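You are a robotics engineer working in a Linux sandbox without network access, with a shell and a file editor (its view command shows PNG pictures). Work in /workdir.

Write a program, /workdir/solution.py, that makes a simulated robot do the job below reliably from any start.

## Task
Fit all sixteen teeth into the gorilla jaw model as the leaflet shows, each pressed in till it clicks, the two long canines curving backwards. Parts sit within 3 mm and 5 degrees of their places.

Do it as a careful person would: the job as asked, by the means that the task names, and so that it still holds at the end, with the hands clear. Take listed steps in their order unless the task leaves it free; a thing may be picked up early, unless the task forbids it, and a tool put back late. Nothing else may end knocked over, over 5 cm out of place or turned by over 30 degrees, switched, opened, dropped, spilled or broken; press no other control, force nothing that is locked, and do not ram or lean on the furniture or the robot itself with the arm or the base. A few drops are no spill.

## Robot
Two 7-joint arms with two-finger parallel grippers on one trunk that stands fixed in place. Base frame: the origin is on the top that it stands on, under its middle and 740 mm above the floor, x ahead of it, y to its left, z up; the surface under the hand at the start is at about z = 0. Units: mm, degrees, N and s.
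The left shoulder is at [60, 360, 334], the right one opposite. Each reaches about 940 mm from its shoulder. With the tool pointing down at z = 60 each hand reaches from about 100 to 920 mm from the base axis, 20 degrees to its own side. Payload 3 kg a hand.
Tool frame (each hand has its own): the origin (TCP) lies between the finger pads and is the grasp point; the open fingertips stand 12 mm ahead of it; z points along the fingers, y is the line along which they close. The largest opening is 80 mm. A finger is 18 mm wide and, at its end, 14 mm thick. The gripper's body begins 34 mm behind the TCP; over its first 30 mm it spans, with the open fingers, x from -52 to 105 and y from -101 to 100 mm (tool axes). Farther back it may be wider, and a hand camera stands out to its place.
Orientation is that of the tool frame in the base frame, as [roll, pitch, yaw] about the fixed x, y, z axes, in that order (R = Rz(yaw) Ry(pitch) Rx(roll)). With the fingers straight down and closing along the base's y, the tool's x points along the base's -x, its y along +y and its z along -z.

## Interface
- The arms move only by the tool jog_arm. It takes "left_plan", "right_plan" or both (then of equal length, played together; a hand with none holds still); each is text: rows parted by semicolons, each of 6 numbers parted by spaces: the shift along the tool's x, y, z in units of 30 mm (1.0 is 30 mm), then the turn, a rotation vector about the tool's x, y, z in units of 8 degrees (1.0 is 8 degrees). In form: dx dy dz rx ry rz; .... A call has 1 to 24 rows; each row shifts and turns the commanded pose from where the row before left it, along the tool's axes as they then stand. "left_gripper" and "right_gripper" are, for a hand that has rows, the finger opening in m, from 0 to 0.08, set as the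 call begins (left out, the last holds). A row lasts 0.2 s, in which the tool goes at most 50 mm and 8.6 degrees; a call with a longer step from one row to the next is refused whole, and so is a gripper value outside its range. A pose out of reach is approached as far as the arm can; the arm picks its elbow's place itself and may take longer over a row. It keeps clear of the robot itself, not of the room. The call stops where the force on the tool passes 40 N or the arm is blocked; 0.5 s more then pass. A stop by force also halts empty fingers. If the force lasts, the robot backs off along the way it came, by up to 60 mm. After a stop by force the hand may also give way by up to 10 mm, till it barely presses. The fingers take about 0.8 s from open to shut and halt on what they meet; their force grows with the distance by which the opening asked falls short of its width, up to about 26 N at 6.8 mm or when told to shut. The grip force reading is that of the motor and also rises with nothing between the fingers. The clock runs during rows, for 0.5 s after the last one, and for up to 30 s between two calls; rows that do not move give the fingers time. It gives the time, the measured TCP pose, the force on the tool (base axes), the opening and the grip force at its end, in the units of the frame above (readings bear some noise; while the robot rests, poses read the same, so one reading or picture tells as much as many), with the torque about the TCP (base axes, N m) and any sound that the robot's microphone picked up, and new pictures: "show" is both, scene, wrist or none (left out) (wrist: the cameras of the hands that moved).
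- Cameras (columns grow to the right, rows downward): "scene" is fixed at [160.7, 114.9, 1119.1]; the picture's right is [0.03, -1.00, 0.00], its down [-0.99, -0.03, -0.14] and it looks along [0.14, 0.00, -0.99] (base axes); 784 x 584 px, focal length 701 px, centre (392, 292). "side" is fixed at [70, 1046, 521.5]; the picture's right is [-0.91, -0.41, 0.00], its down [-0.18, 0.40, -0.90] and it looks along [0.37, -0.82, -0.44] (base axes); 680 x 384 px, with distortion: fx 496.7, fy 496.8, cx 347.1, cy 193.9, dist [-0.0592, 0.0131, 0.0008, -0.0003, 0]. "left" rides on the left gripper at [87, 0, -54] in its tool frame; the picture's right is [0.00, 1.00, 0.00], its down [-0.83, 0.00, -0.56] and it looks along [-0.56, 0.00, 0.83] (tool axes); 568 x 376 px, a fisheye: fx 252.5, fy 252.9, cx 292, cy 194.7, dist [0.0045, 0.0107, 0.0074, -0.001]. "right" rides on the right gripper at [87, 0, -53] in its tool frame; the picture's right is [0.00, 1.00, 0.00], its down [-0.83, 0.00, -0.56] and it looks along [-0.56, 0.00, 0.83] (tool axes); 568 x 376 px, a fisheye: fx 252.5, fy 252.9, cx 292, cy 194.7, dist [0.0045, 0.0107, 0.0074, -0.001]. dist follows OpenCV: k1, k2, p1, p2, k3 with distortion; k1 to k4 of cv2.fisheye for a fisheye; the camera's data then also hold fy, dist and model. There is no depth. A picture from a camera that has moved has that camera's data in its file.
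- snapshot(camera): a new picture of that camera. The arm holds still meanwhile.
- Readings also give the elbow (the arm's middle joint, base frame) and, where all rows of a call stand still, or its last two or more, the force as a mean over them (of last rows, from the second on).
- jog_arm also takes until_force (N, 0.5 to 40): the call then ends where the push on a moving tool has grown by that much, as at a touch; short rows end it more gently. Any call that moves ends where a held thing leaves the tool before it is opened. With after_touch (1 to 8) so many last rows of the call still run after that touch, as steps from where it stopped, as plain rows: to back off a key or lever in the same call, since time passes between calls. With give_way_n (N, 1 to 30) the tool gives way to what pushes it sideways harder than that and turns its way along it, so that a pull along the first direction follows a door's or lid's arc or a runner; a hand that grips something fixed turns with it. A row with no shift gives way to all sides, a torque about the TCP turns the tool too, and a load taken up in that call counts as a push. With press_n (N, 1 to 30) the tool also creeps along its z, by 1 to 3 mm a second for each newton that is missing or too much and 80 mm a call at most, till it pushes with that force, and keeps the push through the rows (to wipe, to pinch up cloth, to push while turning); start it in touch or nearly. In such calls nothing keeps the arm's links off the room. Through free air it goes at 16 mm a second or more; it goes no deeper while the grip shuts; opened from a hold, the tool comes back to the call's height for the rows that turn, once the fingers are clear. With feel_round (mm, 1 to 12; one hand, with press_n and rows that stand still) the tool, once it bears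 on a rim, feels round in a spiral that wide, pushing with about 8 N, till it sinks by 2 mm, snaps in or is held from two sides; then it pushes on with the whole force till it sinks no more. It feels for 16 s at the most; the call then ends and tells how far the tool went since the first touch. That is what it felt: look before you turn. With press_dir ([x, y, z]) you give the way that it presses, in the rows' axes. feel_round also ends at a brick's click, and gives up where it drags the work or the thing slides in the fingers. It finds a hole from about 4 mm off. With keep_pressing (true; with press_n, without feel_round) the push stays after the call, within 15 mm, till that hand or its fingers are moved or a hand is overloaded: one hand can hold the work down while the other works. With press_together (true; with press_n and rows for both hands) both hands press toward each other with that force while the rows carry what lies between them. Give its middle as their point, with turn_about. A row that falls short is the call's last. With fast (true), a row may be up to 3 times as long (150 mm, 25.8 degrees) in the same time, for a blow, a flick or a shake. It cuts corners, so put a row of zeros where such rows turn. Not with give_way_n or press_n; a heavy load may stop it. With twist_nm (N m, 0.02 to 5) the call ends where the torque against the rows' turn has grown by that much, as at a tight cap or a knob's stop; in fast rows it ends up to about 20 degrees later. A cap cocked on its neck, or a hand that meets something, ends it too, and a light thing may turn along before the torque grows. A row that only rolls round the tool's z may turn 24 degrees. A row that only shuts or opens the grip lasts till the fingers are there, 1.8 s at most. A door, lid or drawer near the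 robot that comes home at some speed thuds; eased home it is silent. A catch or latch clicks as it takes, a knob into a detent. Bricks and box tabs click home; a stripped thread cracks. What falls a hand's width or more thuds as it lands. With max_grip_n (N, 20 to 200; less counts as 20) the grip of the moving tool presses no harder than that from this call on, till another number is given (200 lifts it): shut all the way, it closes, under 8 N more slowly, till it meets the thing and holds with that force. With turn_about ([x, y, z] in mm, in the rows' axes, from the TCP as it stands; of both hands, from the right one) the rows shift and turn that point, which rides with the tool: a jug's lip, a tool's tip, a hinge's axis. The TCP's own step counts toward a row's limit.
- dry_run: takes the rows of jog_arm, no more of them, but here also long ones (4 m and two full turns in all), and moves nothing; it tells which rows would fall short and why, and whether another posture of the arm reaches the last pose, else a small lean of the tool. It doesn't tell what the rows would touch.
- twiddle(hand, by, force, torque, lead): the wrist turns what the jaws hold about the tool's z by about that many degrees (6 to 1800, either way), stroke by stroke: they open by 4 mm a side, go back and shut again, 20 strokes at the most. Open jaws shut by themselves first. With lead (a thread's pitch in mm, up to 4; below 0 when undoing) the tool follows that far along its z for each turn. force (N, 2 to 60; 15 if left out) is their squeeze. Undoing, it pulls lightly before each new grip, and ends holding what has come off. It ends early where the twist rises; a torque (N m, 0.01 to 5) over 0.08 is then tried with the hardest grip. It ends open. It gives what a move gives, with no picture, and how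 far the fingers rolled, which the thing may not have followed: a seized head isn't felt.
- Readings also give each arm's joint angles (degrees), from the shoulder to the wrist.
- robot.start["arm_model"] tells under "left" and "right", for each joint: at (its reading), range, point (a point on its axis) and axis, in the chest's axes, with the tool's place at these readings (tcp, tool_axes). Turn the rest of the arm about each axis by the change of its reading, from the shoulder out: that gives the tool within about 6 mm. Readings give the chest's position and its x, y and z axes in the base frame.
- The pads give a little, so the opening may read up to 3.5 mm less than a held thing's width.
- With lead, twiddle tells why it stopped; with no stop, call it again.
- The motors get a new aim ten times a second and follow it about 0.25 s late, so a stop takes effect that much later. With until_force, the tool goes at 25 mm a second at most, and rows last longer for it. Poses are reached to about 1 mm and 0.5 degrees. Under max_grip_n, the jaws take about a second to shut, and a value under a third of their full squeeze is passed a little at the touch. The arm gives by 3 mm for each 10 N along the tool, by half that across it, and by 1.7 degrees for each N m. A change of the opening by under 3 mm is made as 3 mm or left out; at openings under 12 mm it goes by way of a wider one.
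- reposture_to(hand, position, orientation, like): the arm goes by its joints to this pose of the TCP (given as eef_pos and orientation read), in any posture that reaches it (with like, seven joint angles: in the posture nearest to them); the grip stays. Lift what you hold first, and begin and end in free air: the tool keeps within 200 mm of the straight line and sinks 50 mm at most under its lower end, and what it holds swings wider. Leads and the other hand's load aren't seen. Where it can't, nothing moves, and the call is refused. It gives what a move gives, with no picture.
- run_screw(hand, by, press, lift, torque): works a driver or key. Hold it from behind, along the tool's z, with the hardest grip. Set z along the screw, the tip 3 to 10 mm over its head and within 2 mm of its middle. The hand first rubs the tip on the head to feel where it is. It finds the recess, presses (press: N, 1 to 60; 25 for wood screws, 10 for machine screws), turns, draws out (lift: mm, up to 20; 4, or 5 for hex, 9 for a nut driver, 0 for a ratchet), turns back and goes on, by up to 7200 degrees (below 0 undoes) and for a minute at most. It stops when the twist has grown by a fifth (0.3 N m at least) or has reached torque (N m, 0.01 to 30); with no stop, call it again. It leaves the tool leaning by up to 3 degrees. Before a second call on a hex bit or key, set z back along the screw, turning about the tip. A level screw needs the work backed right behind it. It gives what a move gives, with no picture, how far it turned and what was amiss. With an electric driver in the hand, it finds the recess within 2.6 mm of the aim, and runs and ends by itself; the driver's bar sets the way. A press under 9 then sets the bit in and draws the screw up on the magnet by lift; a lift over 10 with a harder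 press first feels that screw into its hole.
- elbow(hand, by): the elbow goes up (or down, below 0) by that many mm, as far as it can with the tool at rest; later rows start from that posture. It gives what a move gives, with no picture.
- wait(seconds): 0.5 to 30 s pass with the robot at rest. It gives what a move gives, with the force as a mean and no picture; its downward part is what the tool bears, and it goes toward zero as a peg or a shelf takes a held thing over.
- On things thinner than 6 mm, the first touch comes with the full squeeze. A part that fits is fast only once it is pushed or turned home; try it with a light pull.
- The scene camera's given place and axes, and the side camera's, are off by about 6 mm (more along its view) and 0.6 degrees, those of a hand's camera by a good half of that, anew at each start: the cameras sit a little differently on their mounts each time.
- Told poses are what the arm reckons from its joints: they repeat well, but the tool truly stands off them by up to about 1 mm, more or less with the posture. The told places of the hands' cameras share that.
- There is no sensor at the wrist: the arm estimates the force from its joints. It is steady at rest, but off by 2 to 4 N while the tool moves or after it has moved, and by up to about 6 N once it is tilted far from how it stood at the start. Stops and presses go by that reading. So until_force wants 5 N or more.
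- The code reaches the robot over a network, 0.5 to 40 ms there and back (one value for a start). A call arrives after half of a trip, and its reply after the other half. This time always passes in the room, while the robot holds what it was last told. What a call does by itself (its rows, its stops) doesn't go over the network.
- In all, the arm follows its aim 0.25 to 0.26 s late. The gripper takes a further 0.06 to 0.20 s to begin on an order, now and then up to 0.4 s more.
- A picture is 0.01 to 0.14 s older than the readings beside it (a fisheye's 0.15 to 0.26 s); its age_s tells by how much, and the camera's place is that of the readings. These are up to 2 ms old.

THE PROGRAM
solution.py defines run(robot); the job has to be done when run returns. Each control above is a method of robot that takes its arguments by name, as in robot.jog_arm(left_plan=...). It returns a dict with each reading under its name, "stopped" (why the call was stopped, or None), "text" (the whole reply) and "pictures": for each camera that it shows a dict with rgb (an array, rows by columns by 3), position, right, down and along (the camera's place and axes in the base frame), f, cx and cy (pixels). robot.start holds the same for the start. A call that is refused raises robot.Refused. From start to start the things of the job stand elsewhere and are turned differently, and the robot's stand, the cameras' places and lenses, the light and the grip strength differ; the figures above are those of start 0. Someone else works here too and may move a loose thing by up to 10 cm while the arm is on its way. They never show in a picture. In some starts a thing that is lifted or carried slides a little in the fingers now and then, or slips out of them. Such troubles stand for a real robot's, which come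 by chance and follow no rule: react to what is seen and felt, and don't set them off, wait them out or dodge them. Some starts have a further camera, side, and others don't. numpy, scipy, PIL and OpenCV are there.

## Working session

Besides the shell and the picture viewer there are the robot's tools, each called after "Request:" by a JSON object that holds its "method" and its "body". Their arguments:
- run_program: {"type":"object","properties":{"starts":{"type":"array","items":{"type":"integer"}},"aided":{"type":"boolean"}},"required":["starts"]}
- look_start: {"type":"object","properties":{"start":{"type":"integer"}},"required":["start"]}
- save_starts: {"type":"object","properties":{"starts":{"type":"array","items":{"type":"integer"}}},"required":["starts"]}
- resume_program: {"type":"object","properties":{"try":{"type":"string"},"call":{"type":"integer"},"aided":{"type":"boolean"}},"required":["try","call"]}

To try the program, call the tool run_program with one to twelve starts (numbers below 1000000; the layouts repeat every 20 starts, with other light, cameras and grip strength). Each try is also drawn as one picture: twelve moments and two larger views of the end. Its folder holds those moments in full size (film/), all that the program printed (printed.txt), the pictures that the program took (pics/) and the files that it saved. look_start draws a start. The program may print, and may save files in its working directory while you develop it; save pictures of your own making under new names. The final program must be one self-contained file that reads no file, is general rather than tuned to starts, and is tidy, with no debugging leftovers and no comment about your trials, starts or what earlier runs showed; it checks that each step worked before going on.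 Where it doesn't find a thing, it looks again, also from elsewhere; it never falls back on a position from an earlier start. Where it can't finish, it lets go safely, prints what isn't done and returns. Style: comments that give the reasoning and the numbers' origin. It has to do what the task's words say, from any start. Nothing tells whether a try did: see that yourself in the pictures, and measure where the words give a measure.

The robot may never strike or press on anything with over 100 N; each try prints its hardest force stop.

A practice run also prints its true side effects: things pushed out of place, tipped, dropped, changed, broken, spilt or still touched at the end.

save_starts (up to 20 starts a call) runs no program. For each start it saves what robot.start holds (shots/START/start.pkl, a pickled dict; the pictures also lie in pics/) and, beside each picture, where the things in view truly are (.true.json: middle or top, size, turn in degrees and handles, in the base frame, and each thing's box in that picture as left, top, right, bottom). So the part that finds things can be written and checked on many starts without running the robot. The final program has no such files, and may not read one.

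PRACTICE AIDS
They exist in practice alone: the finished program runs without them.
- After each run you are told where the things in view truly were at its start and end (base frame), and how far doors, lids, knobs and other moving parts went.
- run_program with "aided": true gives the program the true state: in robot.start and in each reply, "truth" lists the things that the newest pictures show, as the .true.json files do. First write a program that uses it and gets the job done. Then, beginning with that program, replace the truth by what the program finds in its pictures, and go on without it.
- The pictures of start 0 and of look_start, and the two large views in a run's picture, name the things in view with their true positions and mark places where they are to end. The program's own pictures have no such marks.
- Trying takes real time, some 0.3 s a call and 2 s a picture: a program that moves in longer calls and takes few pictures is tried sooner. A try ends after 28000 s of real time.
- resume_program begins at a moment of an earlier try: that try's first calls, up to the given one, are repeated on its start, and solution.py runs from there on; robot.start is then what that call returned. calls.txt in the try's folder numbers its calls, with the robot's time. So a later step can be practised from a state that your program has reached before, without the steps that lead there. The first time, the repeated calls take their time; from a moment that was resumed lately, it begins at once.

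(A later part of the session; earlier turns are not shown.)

View /workdir/v/m0.png

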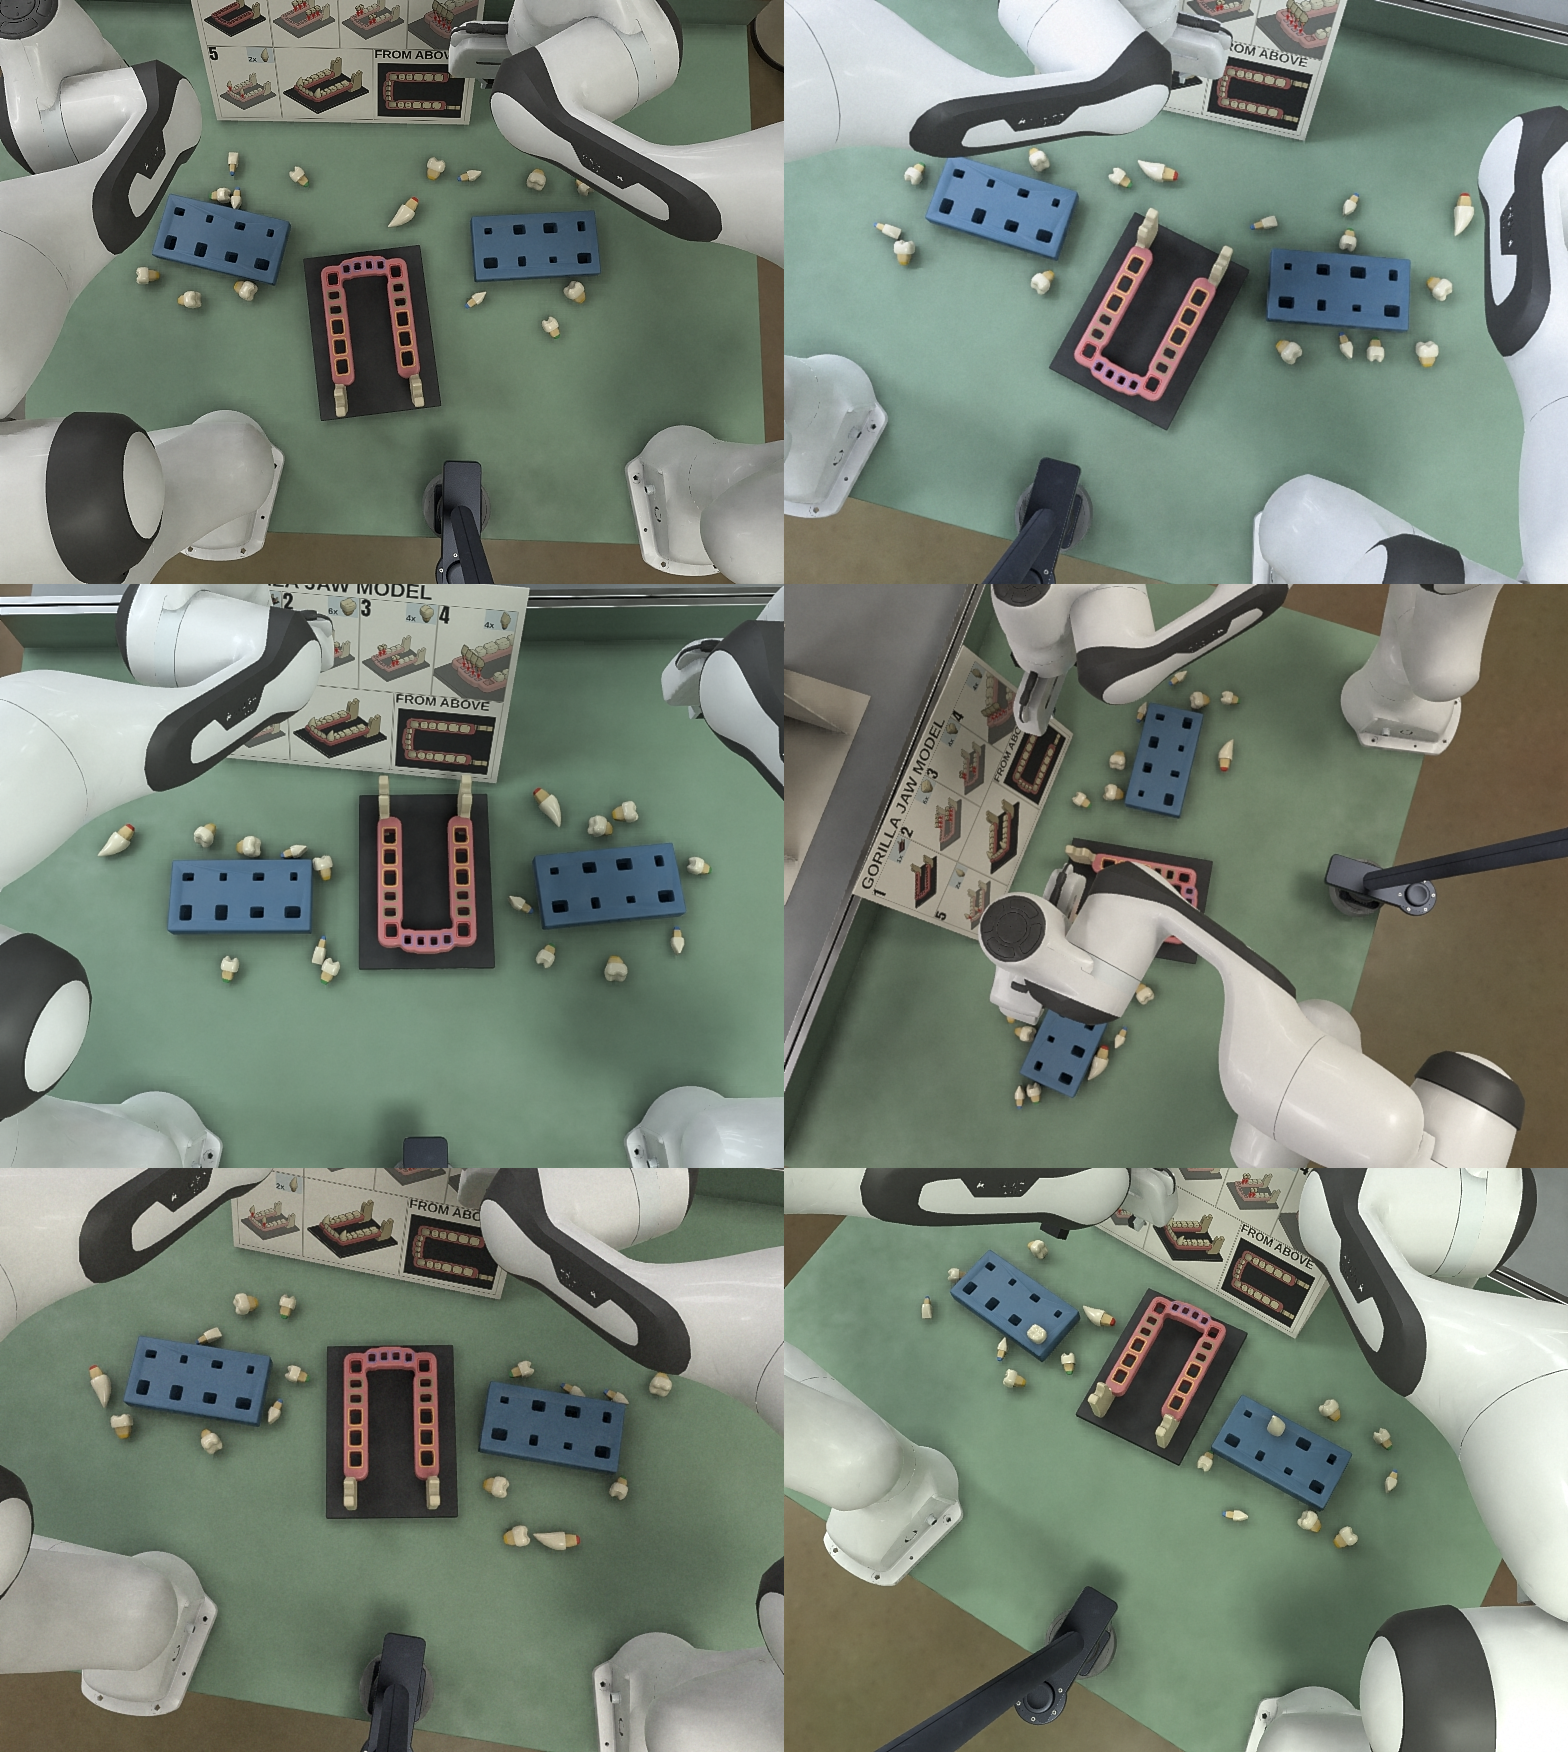

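View /workdir/v/m1.png

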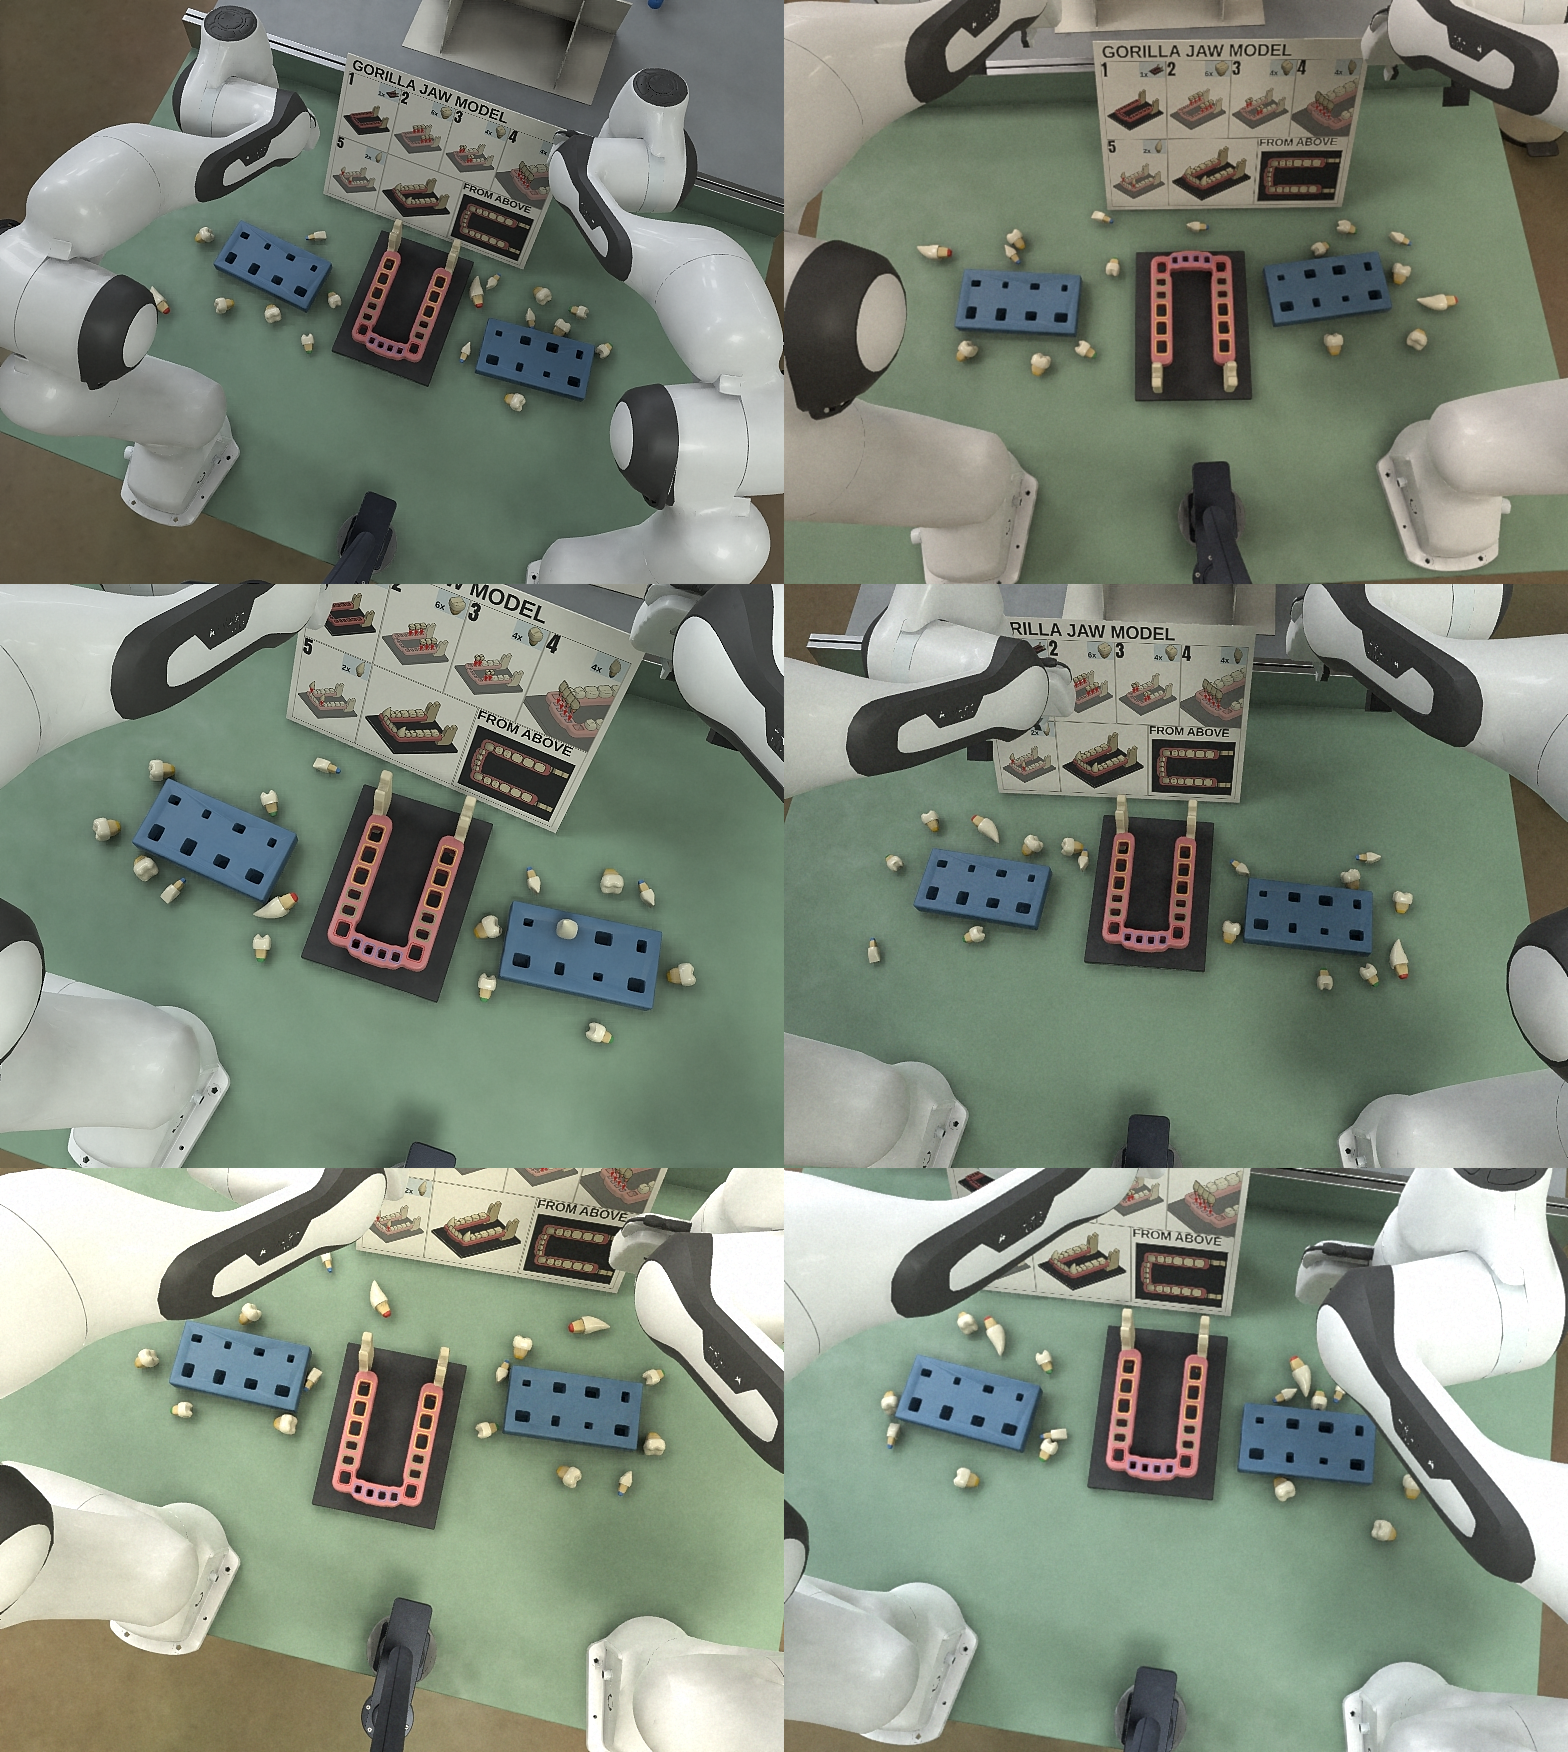

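View /workdir/v/m2.png

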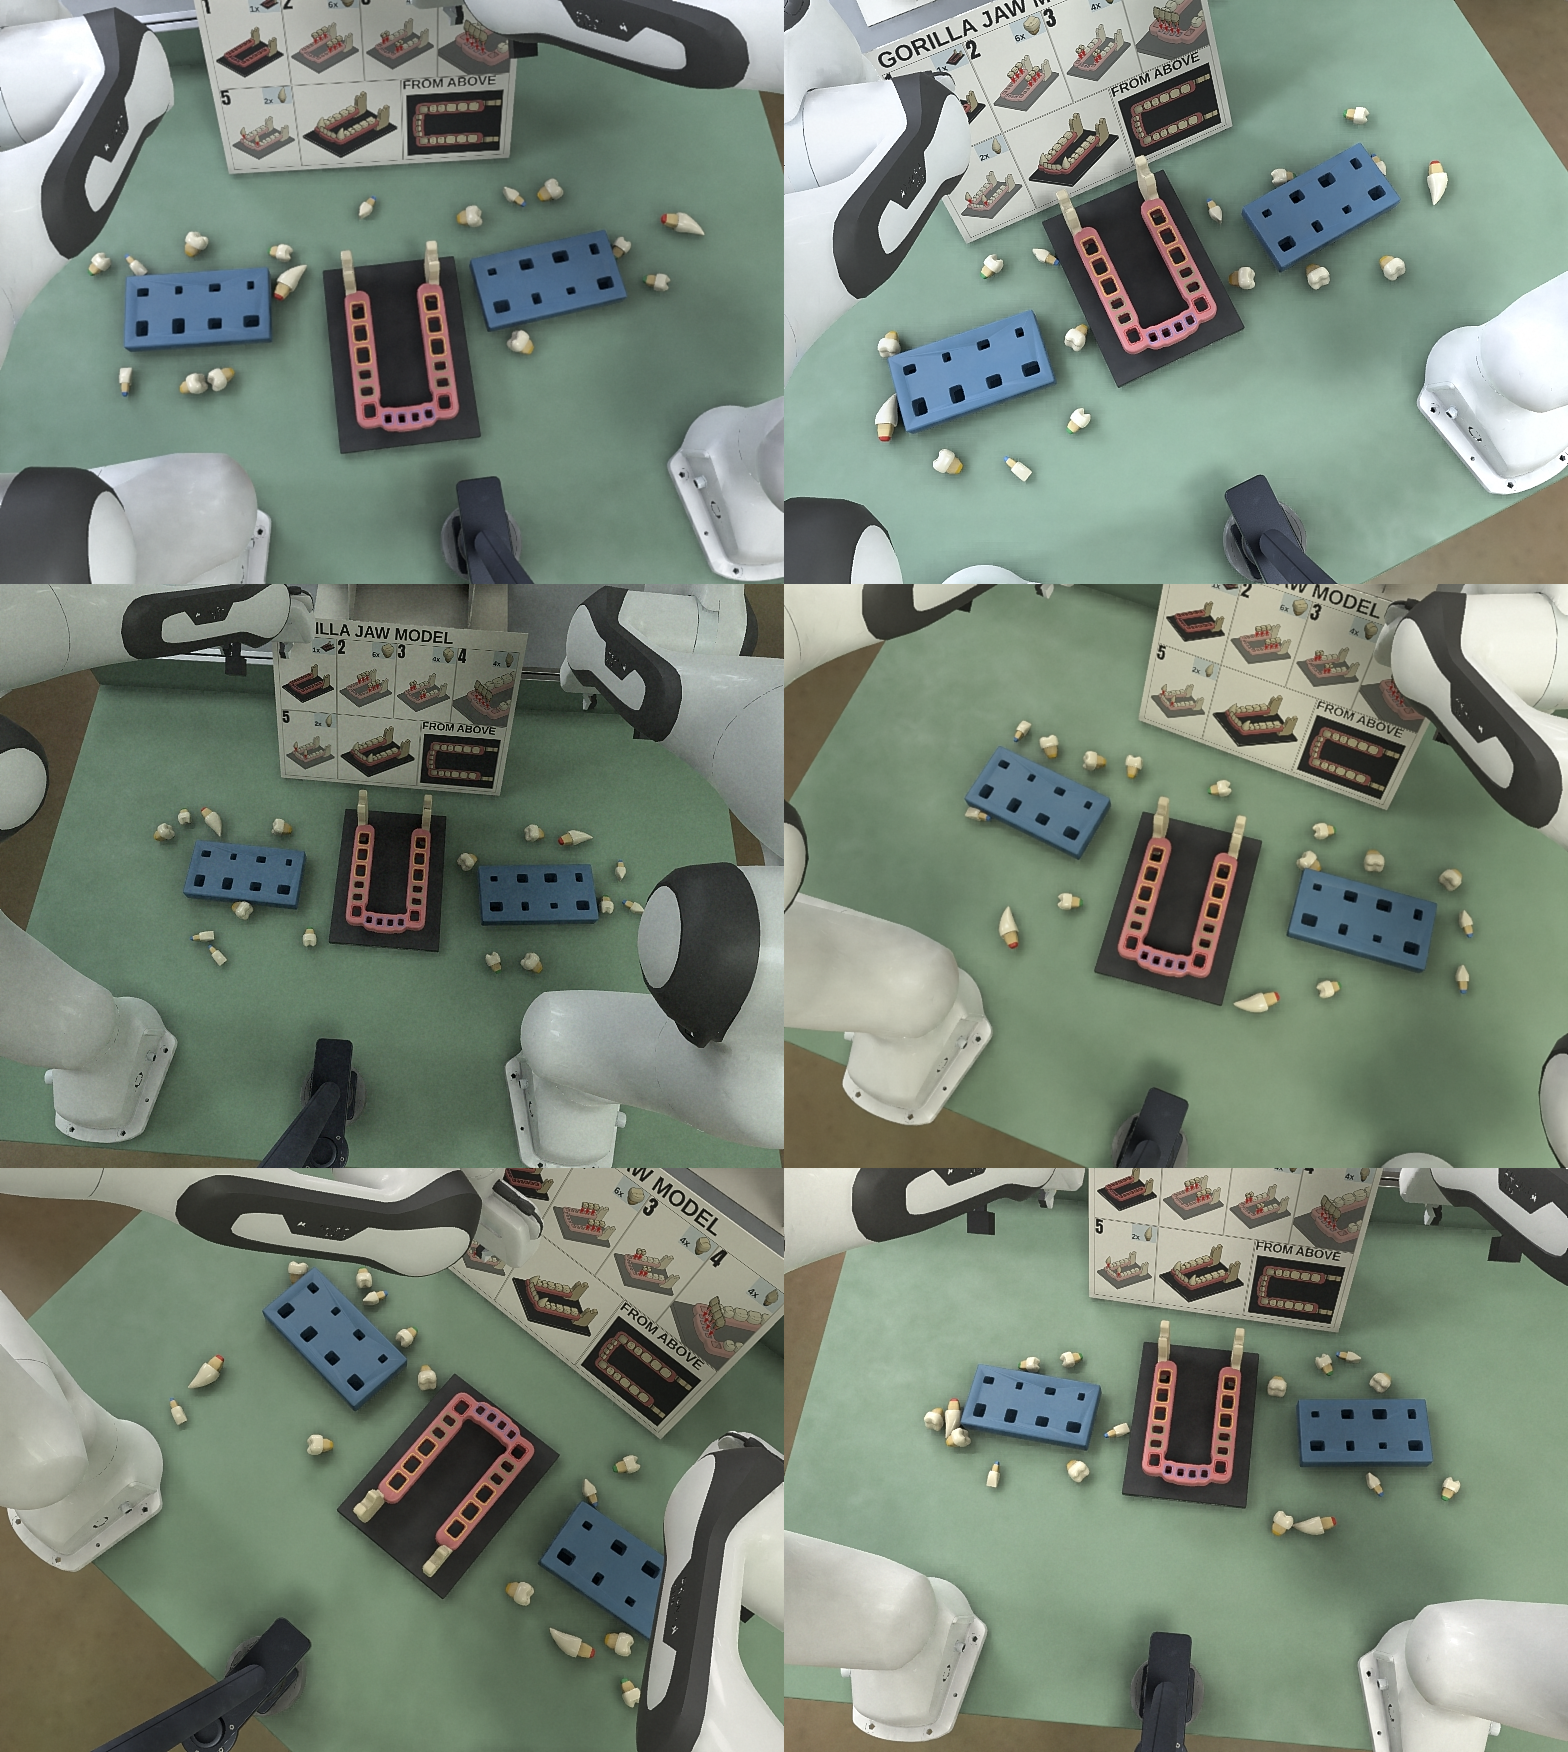

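```bash
cd /workdir; python3 -c "
import json, pickle, collections
C=collections.defaultdict(list)
for i in range(20):
    T={}
    for c in ['scene','left','right','side']:
        try: t=json.load(open(f'shots/{i}/pics/000_{c}.true.json'))
        except: continue
        for th in t['things']: T[(th['name'],tuple(th['centre']))]=th
    for k,th in T.items():
        if 'tooth' in k[0]: C[(k[0],tuple(th['size']),th['tilt'],th['centre'][2])].append(i)
    xs=[k[1][0] for k in T if 'tooth' in k[0]]; ys=[k[1][1] for k in T if 'tooth' in k[0]]
    print(i,min(xs),max(xs),min(ys),max(ys), collections.Counter(k[0][:3] for k in T))
for k in sorted(C): print(k,len(C[k]),sorted(set(C[k])))
"
```

```text
0 277.0 533.0 -202.0 590.0 Counter({'mol': 6, 'pre': 4, 'inc': 3, 'can': 2, 'gor': 1})
1 298.0 558.0 -464.0 352.0 Counter({'mol': 6, 'pre': 4, 'inc': 3, 'can': 2, 'gor': 1})
2 290.0 532.0 -405.0 437.0 Counter({'mol': 6, 'pre': 4, 'inc': 3, 'can': 2, 'gor': 1})
3 304.0 528.0 -275.0 533.0 Counter({'mol': 6, 'pre': 4, 'inc': 3, 'can': 2, 'gor': 1})
4 231.0 524.0 -319.0 500.0 Counter({'mol': 6, 'pre': 4, 'inc': 3, 'can': 2, 'gor': 1})
5 284.0 519.0 -263.0 529.0 Counter({'mol': 6, 'pre': 4, 'inc': 3, 'can': 2, 'gor': 1})
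6 267.0 535.0 -285.0 525.0 Counter({'mol': 6, 'pre': 4, 'inc': 3, 'can': 2, 'gor': 1})
7 250.0 512.0 -407.0 453.0 Counter({'mol': 6, 'pre': 4, 'inc': 3, 'can': 2, 'gor': 1})
8 239.0 512.0 -248.0 551.0 Counter({'mol': 6, 'pre': 4, 'inc': 3, 'can': 2, 'gor': 1})
9 295.0 524.0 -379.0 460.0 Counter({'mol': 6, 'pre': 4, 'inc': 3, 'can': 2, 'gor': 1})
10 267.0 556.0 -302.0 492.0 Counter({'mol': 6, 'pre': 4, 'inc': 3, 'can': 2, 'gor': 1})
11 292.0 538.0 -333.0 471.0 Counter({'mol': 6, 'pre': 4, 'inc': 3, 'can': 2, 'gor': 1})
12 251.0 473.0 -365.0 480.0 Counter({'mol': 6, 'pre': 4, 'inc': 3, 'can': 2, 'gor': 1})
13 218.0 484.0 -452.0 374.0 Counter({'mol': 6, 'pre': 4, 'inc': 3, 'can': 2, 'gor': 1})
14 212.0 479.0 -491.0 362.0 Counter({'mol': 6, 'pre': 4, 'inc': 3, 'can': 2, 'gor': 1})
15 209.0 532.0 -317.0 429.0 Counter({'mol': 6, 'pre': 4, 'inc': 3, 'can': 2, 'gor': 1})
16 180.0 535.0 -413.0 361.0 Counter({'mol': 6, 'pre': 4, 'inc': 3, 'can': 2, 'gor': 1})
17 252.0 522.0 -403.0 399.0 Counter({'mol': 6, 'pre': 4, 'inc': 3, 'can': 2, 'gor': 1})
18 227.0 505.0 -384.0 464.0 Counter({'mol': 6, 'pre': 4, 'inc': 3, 'can': 2, 'gor': 1})
19 266.0 511.0 -414.0 417.0 Counter({'mol': 6, 'pre': 4, 'inc': 3, 'can': 2, 'gor': 1})
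('canine tooth', (24.0, 26.0, 64.0), 0, 39.0) 2 [5, 8]
('canine tooth', (24.0, 26.0, 64.0), 96, 11.0) 36 [0, 1, 2, 3, 4, 5, 6, 7, 9, 10, 11, 12, 13, 14, 15, 16, 17, 18, 19]
('canine tooth', (24.0, 26.0, 64.0), 105, 11.0) 2 [8, 17]
('incisor tooth', (16.0, 17.0, 40.0), 86, 7.0) 31 [0, 1, 2, 3, 4, 5, 6, 7, 8, 9, 10, 11, 12, 13, 14, 15, 16, 17, 18, 19]
('incisor tooth', (16.0, 17.0, 40.0), 94, 9.0) 29 [0, 1, 2, 4, 5, 6, 7, 8, 9, 10, 11, 12, 13, 14, 15, 16, 17, 18, 19]
('molar tooth', (26.0, 29.0, 34.0), 0, 28.0) 1 [5]
('molar tooth', (26.0, 29.0, 34.0), 66, 11.0) 76 [0, 1, 2, 3, 4, 5, 6, 7, 8, 9, 10, 11, 12, 13, 14, 15, 16, 17, 18, 19]
('molar tooth', (26.0, 29.0, 34.0), 66, 13.0) 1 [19]
('molar tooth', (26.0, 29.0, 34.0), 69, 13.0) 1 [2]
('molar tooth', (26.0, 29.0, 34.0), 70, 12.0) 36 [0, 1, 2, 3, 4, 5, 6, 7, 8, 9, 10, 11, 12, 13, 14, 15, 16, 17, 18, 19]
('molar tooth', (26.0, 29.0, 34.0), 75, 11.0) 4 [0, 4, 14, 15]
('molar tooth', (26.0, 29.0, 34.0), 78, 12.0) 1 [6]
('premolar tooth', (23.0, 21.0, 37.0), 78, 10.0) 79 [0, 1, 2, 3, 4, 5, 6, 7, 8, 9, 10, 11, 12, 13, 14, 15, 16, 17, 18, 19]
('premolar tooth', (23.0, 21.0, 37.0), 87, 10.0) 1 [12]
```

```bash
cd /workdir; mkdir -p dev; cat > dev/xlib.py <<'EOF'
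import numpy as np, cv2, pickle, time, math
from scipy.spatial.transform import Rotation as Rot
def rpy(o): return Rot.from_euler('xyz', o, degrees=True).as_matrix()
def rv(v): return Rot.from_rotvec(np.radians(np.asarray(v,float))).as_matrix()
def Rz(a): return rv([0,0,a])
def Ry(a): return rv([0,a,0])
def Rx(a): return rv([a,0,0])
DOWN=np.diag([-1.,1,-1])
class X:
    def __init__(s,robot):
        s.r=robot; s.last=robot.start; s.log=[]; s.n=0
    def pose(s,h):
        return np.array(s.last[h+'_eef_pos'],float), rpy(s.last[h+'_orientation'])
    def rows(s,p,R,p1,R1,mm=40,deg=8):
        w=Rot.from_matrix(R.T@R1).as_rotvec(degrees=True)
        n=max(1,int(np.ceil(max(np.linalg.norm(p1-p)/mm,np.linalg.norm(w)/deg))))
        out=[]
        for i in range(n):
            d=R.T@((p1-p)/n); out.append(np.r_[d/30,w/n/8]); R=R@rv(w/n)
        return out
    def jog(s,h,rows,grip=None,**k):
        for i in range(0,len(rows),24):
            a={h+'_plan':';'.join(' '.join('%.5f'%x for x in r) for r in rows[i:i+24])}
            if grip is not None: a[h+'_gripper']=grip/1000
            s.last=s.r.jog_arm(**a,**k)
            if s.last['stopped']: print('STOP',s.last['stopped']); break
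        return s.last
    def go(s,h,p1,R1,grip=None,mm=40,deg=8,quiet=False,**k):
        p1=np.array(p1,float)
        p,R=s.pose(h)
        s.jog(h,s.rows(p,R,p1,R1,mm,deg),grip,**k)
        p,R=s.pose(h)
        if not quiet: print(h,'go',p1.round(1),'err',(p-p1).round(1),Rot.from_matrix(R1.T@R).as_rotvec(degrees=True).round(1),'F',s.last[h+'_contact_force'],'gap',s.last[h+'_finger_gap'],'q',s.last[h+'_joint angles'])
        return s.last
    def snap(s,c,tag=''):
        r=s.r.snapshot(camera=c)
        pic=r['pictures'][c]
        d=dict(cam=c,tag=tag,pic=pic,read={k:v for k,v in s.last.items() if k not in('pictures','text')},truth=r.get('truth'))
        s.log.append(d)
        return pic
    def save(s,name='log.pkl'):
        pickle.dump(s.log,open(name,'wb'))
def cam_look(target,az,el,dist,roll=0):
    "tool pose that puts the camera at dist from target, looking with azimuth az, depression el"
    a=np.radians(az); e=np.radians(el)
    along=np.array([np.cos(a)*np.cos(e),np.sin(a)*np.cos(e),-np.sin(e)])
    R=Rz(az)@Ry(el-55.9)@DOWN
    c=np.array(target,float)-dist*along
    return c-R@np.array([87,0,-54.]),R
EOF
cat > dev/e1.py <<'EOF'
def run(robot):
    x=X(robot)
    print(robot.start.get('truth'))
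    print([m for m in dir(robot) if not m.startswith('_')])
    x.go('left',[450,450,300],DOWN)
    r=robot.snapshot(camera='left'); print(r.keys()); print(r['text'])
    # leaflet
    x.go('right',[450,-48,300],DOWN)
    for y in (120,220):
        x.go('right',*cam_look([680,y,110],0,35,260)); x.snap('right','leaf')
    x.go('right',*cam_look([700,170,150],0,35,220)); x.snap('right','leaf')
    x.go('right',[450,100,250],DOWN)
    for t,az,el,d in [([330,148,40],0,56,220),([330,148,40],0,75,170),([260,138,40],0,75,170),([260,138,40],60,60,200),([260,138,40],90,45,230),([350,148,40],90,60,150)]:
        x.go('right',*cam_look(t,az,el,d)); x.snap('right','jaw')
    x.go('right',[400,0,250],DOWN)
    for t in ([455,91,11],[533,44,11],[524,-125,11],[277,-150,10],[319,-27,7]):
        x.go('right',np.array(t)+[0,0,60],DOWN); x.snap('right','tooth')
        x.go('right',np.array(t)+[0,0,120],DOWN)
    x.go('right',[400,-100,100],DOWN); x.snap('right','rack')
    x.go('right',[400,-100,300],DOWN)
    x.go('left',*cam_look([400,-100,330],-90,20,280)); x.snap('left','grip')
    x.go('right',[400,-100,300],Rz(90)@DOWN);  x.snap('left','grip')
    x.snap('side'); x.snap('scene')
    x.save()
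EOF
cat dev/xlib.py dev/e1.py > solution.py
```

```text
(no output)
```

Request:
{"method": "run_program", "body": {"starts": [0], "aided": true}}

```text
start 0: the program ran to its end; ended at 41 s after 47 calls; force stops 0; side effects: none; picture: runs/002_start0/film.png
truly, at the start (base frame, mm): gorilla jaw model middle [263.0, 138.0, 47.0], turned 99.0 degrees; molar tooth middle [323.0, 343.0, 11.0], turned 59.0 degrees; incisor tooth middle [472.0, 367.0, 7.0], turned 156.0 degrees; canine tooth middle [468.0, 590.0, 11.0], turned 41.0 degrees; premolar tooth middle [476.0, 393.0, 10.0], turned 3.0 degrees; molar tooth middle [302.0, 430.0, 12.0], turned 6.0 degrees; incisor tooth middle [530.0, 376.0, 9.0], turned 90.0 degrees; molar tooth middle [339.0, 498.0, 12.0], turned -173.0 degrees; premolar tooth middle [511.0, 264.0, 10.0], turned 136.0 degrees; molar tooth middle [335.0, -188.0, 11.0], turned -134.0 degrees; premolar tooth middle [277.0, -150.0, 10.0], turned 123.0 degrees; incisor tooth middle [319.0, -27.0, 7.0], turned 150.0 degrees; molar tooth middle [524.0, -125.0, 11.0], turned -16.0 degrees; premolar tooth middle [515.0, -202.0, 10.0], turned -57.0 degrees; canine tooth middle [455.0, 91.0, 11.0], turned 175.0 degrees; molar tooth middle [533.0, 44.0, 11.0], turned 162.0 degrees
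truly, at the end (base frame, mm): gorilla jaw model middle [263.0, 138.0, 47.0], turned 99.0 degrees; molar tooth middle [323.0, 343.0, 11.0], turned 59.0 degrees; incisor tooth middle [472.0, 367.0, 7.0], turned 156.0 degrees; canine tooth middle [468.0, 590.0, 11.0], turned 41.0 degrees; premolar tooth middle [476.0, 393.0, 10.0], turned 3.0 degrees; molar tooth middle [302.0, 430.0, 12.0], turned 6.0 degrees; incisor tooth middle [530.0, 376.0, 9.0], turned 90.0 degrees; molar tooth middle [339.0, 498.0, 12.0], turned -173.0 degrees; premolar tooth middle [511.0, 264.0, 10.0], turned 136.0 degrees; molar tooth middle [335.0, -188.0, 11.0], turned -134.0 degrees; premolar tooth middle [277.0, -150.0, 10.0], turned 123.0 degrees; incisor tooth middle [319.0, -27.0, 7.0], turned 150.0 degrees; molar tooth middle [524.0, -125.0, 11.0], turned -16.0 degrees; premolar tooth middle [515.0, -202.0, 10.0], turned -57.0 degrees; canine tooth middle [455.0, 91.0, 11.0], turned 175.0 degrees; molar tooth middle [533.0, 44.0, 11.0], turned 162.0 degrees
o [251.5 123.2 153.1] err [0.5 0.8 0.5] [ 0.1  0.2 -0. ] F [2.0, -0.7, -0.9] gap 80.0 q [36.2, 15.3, 31.8, 129.8, -11.3, 41.9, 16.2]
right go [260.   71.  166.1] err [ 0.5 -0.5 -1.2] [-0.1 -0.3  0.1] F [0.0, -0.4, -0.9] gap 80.0 q [24.7, 2.3, 40.1, 148.8, 10.0, 19.6, -34.4]
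right go [350.  155.9 109.8] err [-0.1 -0.6  0.1] [0.2 0.1 0.1] F [1.1, 0.0, -0.4] gap 80.0 q [36.3, 30.1, 25.5, 114.7, -21.8, 43.4, -14.1]
right go [400.   0. 250.] err [0.  0.6 0.7] [-0.   0.3  0.2] F [1.7, -0.5, 0.0] gap 80.0 q [28.9, -2.8, 17.7, 134.6, 1.4, 48.2, 45.8]
right go [455.  91.  71.] err [ 0.3 -0.2 -0.4] [ 0.  -0.1  0.2] F [1.6, -0.4, -1.5] gap 80.0 q [35.3, 32.8, 13.2, 115.7, -13.3, 32.8, 57.9]
right go [455.  91. 131.] err [ 0.  -0.4 -0.2] [-0.  -0.2 -0.4] F [1.3, -0.9, 0.0] gap 80.0 q [33.8, 25.6, 15.3, 116.6, -10.6, 39.0, 55.6]
right go [533.  44.  71.] err [-0.1  0.4  0.2] [-0.1  0.4 -0.1] F [1.4, -0.2, 0.2] gap 80.0 q [28.6, 35.5, 12.1, 110.2, -11.5, 35.7, 47.8]
right go [533.  44. 131.] err [-0.4 -0.5 -0.2] [ 0.  -0.2  0.5] F [1.9, 0.1, -0.4] gap 80.0 q [27.9, 28.5, 13.2, 111.4, -9.7, 41.0, 47.4]
right go [ 524. -125.   71.] err [-0.2 -0.3  0.6] [-0.1 -0.2 -0.1] F [1.2, 0.6, -0.5] gap 80.0 q [15.8, 23.0, 10.0, 132.9, -9.5, 24.4, 33.5]
right go [ 524. -125.  131.] err [ 0.9  0.4 -0.6] [ 0.1  0.3 -0.1] F [1.0, 0.8, 0.0] gap 80.0 q [14.2, 15.0, 12.2, 133.1, -5.8, 32.6, 30.9]
right go [ 277. -150.   70.] err [ 0.1 -0.2  0.3] [-0.1 -0.2 -0. ] F [2.6, 0.1, -1.0] gap 80.0 q [23.0, 0.8, 20.2, 172.5, -3.0, 6.5, 46.1]
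right go [ 277. -150.  130.] err [-0.7  0.1 -0.7] [ 0.2 -0.1  0. ] F [1.4, -0.2, -1.0] gap 80.0 q [28.3, -16.8, 20.7, 173.5, 14.7, 23.0, 34.6]
right go [319. -27.  67.] err [ 0.3  0.1 -0.7] [ 0.2  0.2 -0. ] F [2.1, -0.6, -0.7] gap 80.0 q [26.7, 14.8, 21.5, 150.6, -18.9, 16.7, 65.7]
right go [319. -27. 127.] err [0.1 0.2 0.3] [-0.2 -0.   0. ] F [0.8, 0.5, -0.9] gap 80.0 q [21.4, 2.7, 30.2, 152.4, -2.9, 25.2, 54.2]
right go [ 400. -100.  100.] err [ 0.6 -0.6  0.5] [-0.2  0.2  0. ] F [1.4, 2.1, -0.8] gap 80.0 q [13.6, 8.5, 22.1, 150.9, -8.0, 21.4, 42.9]
right go [ 400. -100.  300.] err [-1.6  1.3 -0.1] [ 0.3 -0.3 -0.1] F [0.4, 0.4, -0.6] gap 80.0 q [17.3, -19.7, 19.8, 143.5, 7.5, 55.3, 31.7]
left go [400.  61. 433.] err [-1.2 -0.3  0.8] [ 0.1 -0.1  0. ] F [1.3, 1.2, 0.0] gap 80.0 q [38.5, -30.4, -5.2, 141.4, 34.5, 52.8, -73.9]
right go [ 400. -100.  300.] err [0.4 0.4 0.4] [-0.1  0.1 -0.3] F [2.5, -0.7, -1.2] gap 80.0 q [30.0, -18.4, 7.2, 143.2, 2.8, 55.3, -55.1]
```

```bash
cd /workdir; ls runs runs/002_start0 runs/002_start0/pics; head -c 5000 runs/002_start0/printed.txt; cat runs/002_start0/calls.txt | head -20
```

```text
runs:
002_start0

runs/002_start0:
calls.txt
film
film.png
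log.pkl
pics
printed.txt
solution.py

runs/002_start0/pics:
000_left.json
000_left.png
000_right.json
000_right.png
000_scene.json
000_scene.png
000_side.json
000_side.png
002_left.json
002_left.png
005_right.json
005_right.png
008_right.json
008_right.png
010_right.json
010_right.png
013_right.json
013_right.png
016_right.json
016_right.png
018_right.json
018_right.png
020_right.json
020_right.png
022_right.json
022_right.png
025_right.json
025_right.png
028_right.json
028_right.png
032_right.json
032_right.png
035_right.json
035_right.png
039_right.json
039_right.png
042_right.json
042_right.png
045_right.json
045_right.png
049_left.json
049_left.png
052_left.json
052_left.png
053_side.json
053_side.png
054_scene.json
054_scene.png
[{'name': 'gorilla jaw model', 'centre': [263.0, 138.0, 47.0], 'size': [190.0, 260.0, 94.0], 'yaw': 99.0, 'tilt': 0, 'foot_top_z': [0.0, 94.0]}, {'name': 'molar tooth', 'centre': [323.0, 343.0, 11.0], 'size': [26.0, 29.0, 34.0], 'yaw': 59.0, 'tilt': 75, 'foot_top_z': [-6.0, 29.0]}, {'name': 'incisor tooth', 'centre': [472.0, 367.0, 7.0], 'size': [16.0, 17.0, 40.0], 'yaw': 156.0, 'tilt': 86, 'foot_top_z': [-2.0, 17.0]}, {'name': 'canine tooth', 'centre': [468.0, 590.0, 11.0], 'size': [24.0, 26.0, 64.0], 'yaw': 41.0, 'tilt': 96, 'foot_top_z': [-5.0, 27.0]}, {'name': 'premolar tooth', 'centre': [476.0, 393.0, 10.0], 'size': [23.0, 21.0, 37.0], 'yaw': 3.0, 'tilt': 78, 'foot_top_z': [-5.0, 24.0]}, {'name': 'molar tooth', 'centre': [302.0, 430.0, 12.0], 'size': [26.0, 29.0, 34.0], 'yaw': 6.0, 'tilt': 70, 'foot_top_z': [-7.0, 32.0]}, {'name': 'incisor tooth', 'centre': [530.0, 376.0, 9.0], 'size': [16.0, 17.0, 40.0], 'yaw': 90.0, 'tilt': 94, 'foot_top_z': [-2.0, 19.0]}, {'name': 'molar tooth', 'centre': [339.0, 498.0, 12.0], 'size': [26.0, 29.0, 34.0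], 'yaw': -173.0, 'tilt': 70, 'foot_top_z': [-7.0, 32.0]}, {'name': 'premolar tooth', 'centre': [511.0, 264.0, 10.0], 'size': [23.0, 21.0, 37.0], 'yaw': 136.0, 'tilt': 78, 'foot_top_z': [-5.0, 24.0]}, {'name': 'molar tooth', 'centre': [335.0, -188.0, 11.0], 'size': [26.0, 29.0, 34.0], 'yaw': -134.0, 'tilt': 66, 'foot_top_z': [-8.0, 30.0]}, {'name': 'premolar tooth', 'centre': [277.0, -150.0, 10.0], 'size': [23.0, 21.0, 37.0], 'yaw': 123.0, 'tilt': 78, 'foot_top_z': [-5.0, 24.0]}, {'name': 'incisor tooth', 'centre': [319.0, -27.0, 7.0], 'size': [16.0, 17.0, 40.0], 'yaw': 150.0, 'tilt': 86, 'foot_top_z': [-2.0, 17.0]}, {'name': 'molar tooth', 'centre': [524.0, -125.0, 11.0], 'size': [26.0, 29.0, 34.0], 'yaw': -16.0, 'tilt': 66, 'foot_top_z': [-8.0, 30.0]}, {'name': 'premolar tooth', 'centre': [515.0, -202.0, 10.0], 'size': [23.0, 21.0, 37.0], 'yaw': -57.0, 'tilt': 78, 'foot_top_z': [-5.0, 24.0]}, {'name': 'canine tooth', 'centre': [455.0, 91.0, 11.0], 'size': [24.0, 26.0, 64.0], 'yaw': 175.0, 'tilt': 96, 'foot_top_z': [-5.0, 27.0]}, {'name': 'molar tooth', 'centre': [533.0, 44.0, 11.0], 'size': [26.0, 29.0, 34.0], 'yaw': 162.0, 'tilt': 66, 'foot_top_z': [-8.0, 30.0]}]
['Refused', 'start']
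left go [450. 450. 300.] err [-0.6  0.2 -0.3] [-0.1  0.  -0.1] F [0.7, 0.5, -0.4] gap 80.0 q [-12.2, -23.7, -0.8, 148.3, -0.5, 55.4, -12.5]
dict_keys(['stopped', 'text', 'taken', 'truth', 'pictures'])
taken
right go [450. -48. 300.] err [-0.9  0.1  0. ] [-0.1 -0.3 -0. ] F [1.6, -1.8, 0.6] gap 80.0 q [31.0, -6.4, 7.7, 131.0, 0.9, 55.0, 38.1]
right go [567.6 120.  239.7] err [ 0.3 -0.2 -1.1] [ 0.2  0.3 -0.3] F [1.6, 0.3, -0.5] gap 80.0 q [39.6, 25.4, 6.6, 101.7, -26.9, 41.4, 63.5]
right go [567.6 220.  239.7] err [ 0.2 -0.3  1.1] [0.  0.1 0.4] F [1.3, -0.8, -0.5] gap 80.0 q [46.3, 39.0, 7.1, 79.1, -26.6, 51.7, 66.5]
right go [620.3 170.  256.8] err [-0.2  0.2 -0.2] [-0.4  0.1 -0.3] F [1.3, -0.1, -0.8] gap 80.0 q [40.5, 37.1, 7.1, 80.4, -24.7, 50.1, 59.1]
right go [450. 100. 250.] err [ 0.4  1.  -0.3] [ 0.3 -0.3  0.4] F [2.1, -0.2, -0.5] gap 80.0 q [34.7, 15.0, 16.1, 112.0, -5.7, 53.7, 54.0]
right go [293.9 148.  168.2] err [-0.7 -0.9  0.1] [-0.1 -0.1 -0.2] F [1.9, 0.0, -0.5] gap 80.0 q [44.7, 16.0, 20.7, 125.2, -8.6, 40.1, 71.0]
right go [350.5 148.  124.7] err [ 0.2  0.5 -0.1] [-0.2  0.5 -0.3] F [1.1, 0.8, -0.2] gap 80.0 q [34.3, 30.4, 23.6, 110.7, 5.8, 52.2, 51.7]
right go [280.5 138.  124.7] err [-0.4  0.1 -0.2] [ 0.2 -0.3  0. ] F [0.5, 0.3, 0.4] gap 80.0 q [36.5, 24.2, 26.3, 121.6, 8.3, 46.1, 55.4]
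right go [251.5 123.2 153.1] err [0.5 0.8 0.5] [ 0.1  0.2 -0. ] F [2.0, -0.7, -0.9] gap 80.0 q [36.2, 15.3, 31.8, 129.8, -11.3, 41.9, 16.2]
right go [260.   71.  166.1] err [ 0.5 -0.5 -1.2] [-0.1 -0.3  0.1] F [0.0, -0.4, -0.9] gap 80.0 q [24.7, 2.3, 40.1, 148.8, 10.0, 19.6, -34.4]
right go [350.  155.9 109.8] err [-0.1 -0.6  0.1] [0.2 0.1 0.1] F [1.1, 0.0, -0.4] gap 80.0 q [36.3, 30.1, 25.5, 114.7, -21.8, 43.4, -14.1]
right go [400.   0. 250.] err [0.  0.6 0.7] [-0.   0.3  0.2] F [1.7, -0.5, 0.0] gap 80.0 q [28.9, -2.8, 17.7, 134.6, 1.4, 48.2, 45.8]
right go [455.  91.  71.] err [ 0.3 -0.2 -0.4] [ 0.  -0.1  0.2] F [1.6, -0.4, -1.5] gap 80.0 q [35.3, 32.8, 13.2, 115.7, -13.3, 32.8, 57.9]
right go [455.  91. 131.] err [ 0.  -0.4 -0.2] [-0.  -0.2 -0.4] F [1.3, -0.9, 0.0] gap 80.0 q [33.8, 25.6, 15.3, 116.6, -10.6, 39.0, 55.6]
right go [533.  44.  71.] err [-0.1  0.4  0.2] [-0.1  0.4 -0.1] F [1.4, -0.2, 0.2] gap 80.0 q [28.6, 35.5, 12.1, 110.2, -11.5, 35.7, 47.8]
right go [533.  44. 131.] err [-0.4 -0.5 -0.2] [ 0.  -0.2  0.5] F [1.9, 0.1, -0.4] gap 80.0 q [27.9, 28.5, 13.2, 111.4, -9.7, 41.0, 47.4]
right go [ 524. -125.   71.] err [-0.2 -0.3  0.6] [-0.1 -0.2 -0.1] F [1.2, 0.6, -0.5] gap 80.0 q [15.8, 23.0, 10.0, 132.9, -9.5, 24.4, 33.5]
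right go [ 524. -125.  131.] err [ 0.9  0.4 -0.6] [ 0.1  0.3 -0.1] F [1.0, 0.8, 0.0] gap 80.0 q [14.2, 15.0, 12.2, 133.1, -5.8, 32.6, 30.9]
right go [ 277. -1501 1.0 s jog_arm
2 1.0 s snapshot
3 2.1 s jog_arm
4 4.5 s jog_arm
5 4.5 s snapshot
6 5.6 s jog_arm
7 5.7 s snapshot
8 6.6 s jog_arm
9 6.6 s snapshot
10 8.8 s jog_arm
11 10.3 s jog_arm
12 10.3 s snapshot
13 11.4 s jog_arm
14 11.4 s snapshot
15 12.4 s jog_arm
16 12.4 s snapshot
17 14.5 s jog_arm
18 14.5 s snapshot
19 16.0 s jog_arm
20 16.0 s snapshot
```

```bash
cd /workdir; cat > dev/mont.py <<'EOF'
import sys, cv2, numpy as np
# mont.py out cols scale files...
out=sys.argv[1]; cols=int(sys.argv[2]); sc=float(sys.argv[3])
ims=[]
for f in sys.argv[4:]:
    crop=None
    if ':' in f: f,c=f.split(':'); crop=[int(x) for x in c.split(',')]
    im=cv2.imread(f)
    if crop: im=im[crop[1]:crop[3],crop[0]:crop[2]]
    im=cv2.resize(im,None,fx=sc,fy=sc,interpolation=cv2.INTER_CUBIC if sc>1 else cv2.INTER_AREA)
    cv2.putText(im,f.split('/')[-1][:-4],(3,12),0,0.45,(0,255,255),1)
    ims.append(im)
H=max(i.shape[0] for i in ims); W=max(i.shape[1] for i in ims)
rows=(len(ims)+cols-1)//cols
m=np.zeros((rows*H,cols*W,3),np.uint8)
for k,i in enumerate(ims): m[k//cols*H:k//cols*H+i.shape[0],k%cols*W:k%cols*W+i.shape[1]]=i
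cv2.imwrite(out,m)
EOF
P=runs/002_start0/pics; python3 dev/mont.py v/a.png 1 2.4 $P/005_right.png $P/010_right.png;  python3 dev/mont.py v/b.png 2 1.5 $P/0{13,16,18,20,22,25}_right.png;  python3 dev/mont.py v/c.png 2 1.5 $P/0{28,32,35,39,42,45}_right.png; python3 dev/mont.py v/d.png 2 1.4 $P/0{49,52}_left.png $P/053_side.png
```

```text
(no output)
```

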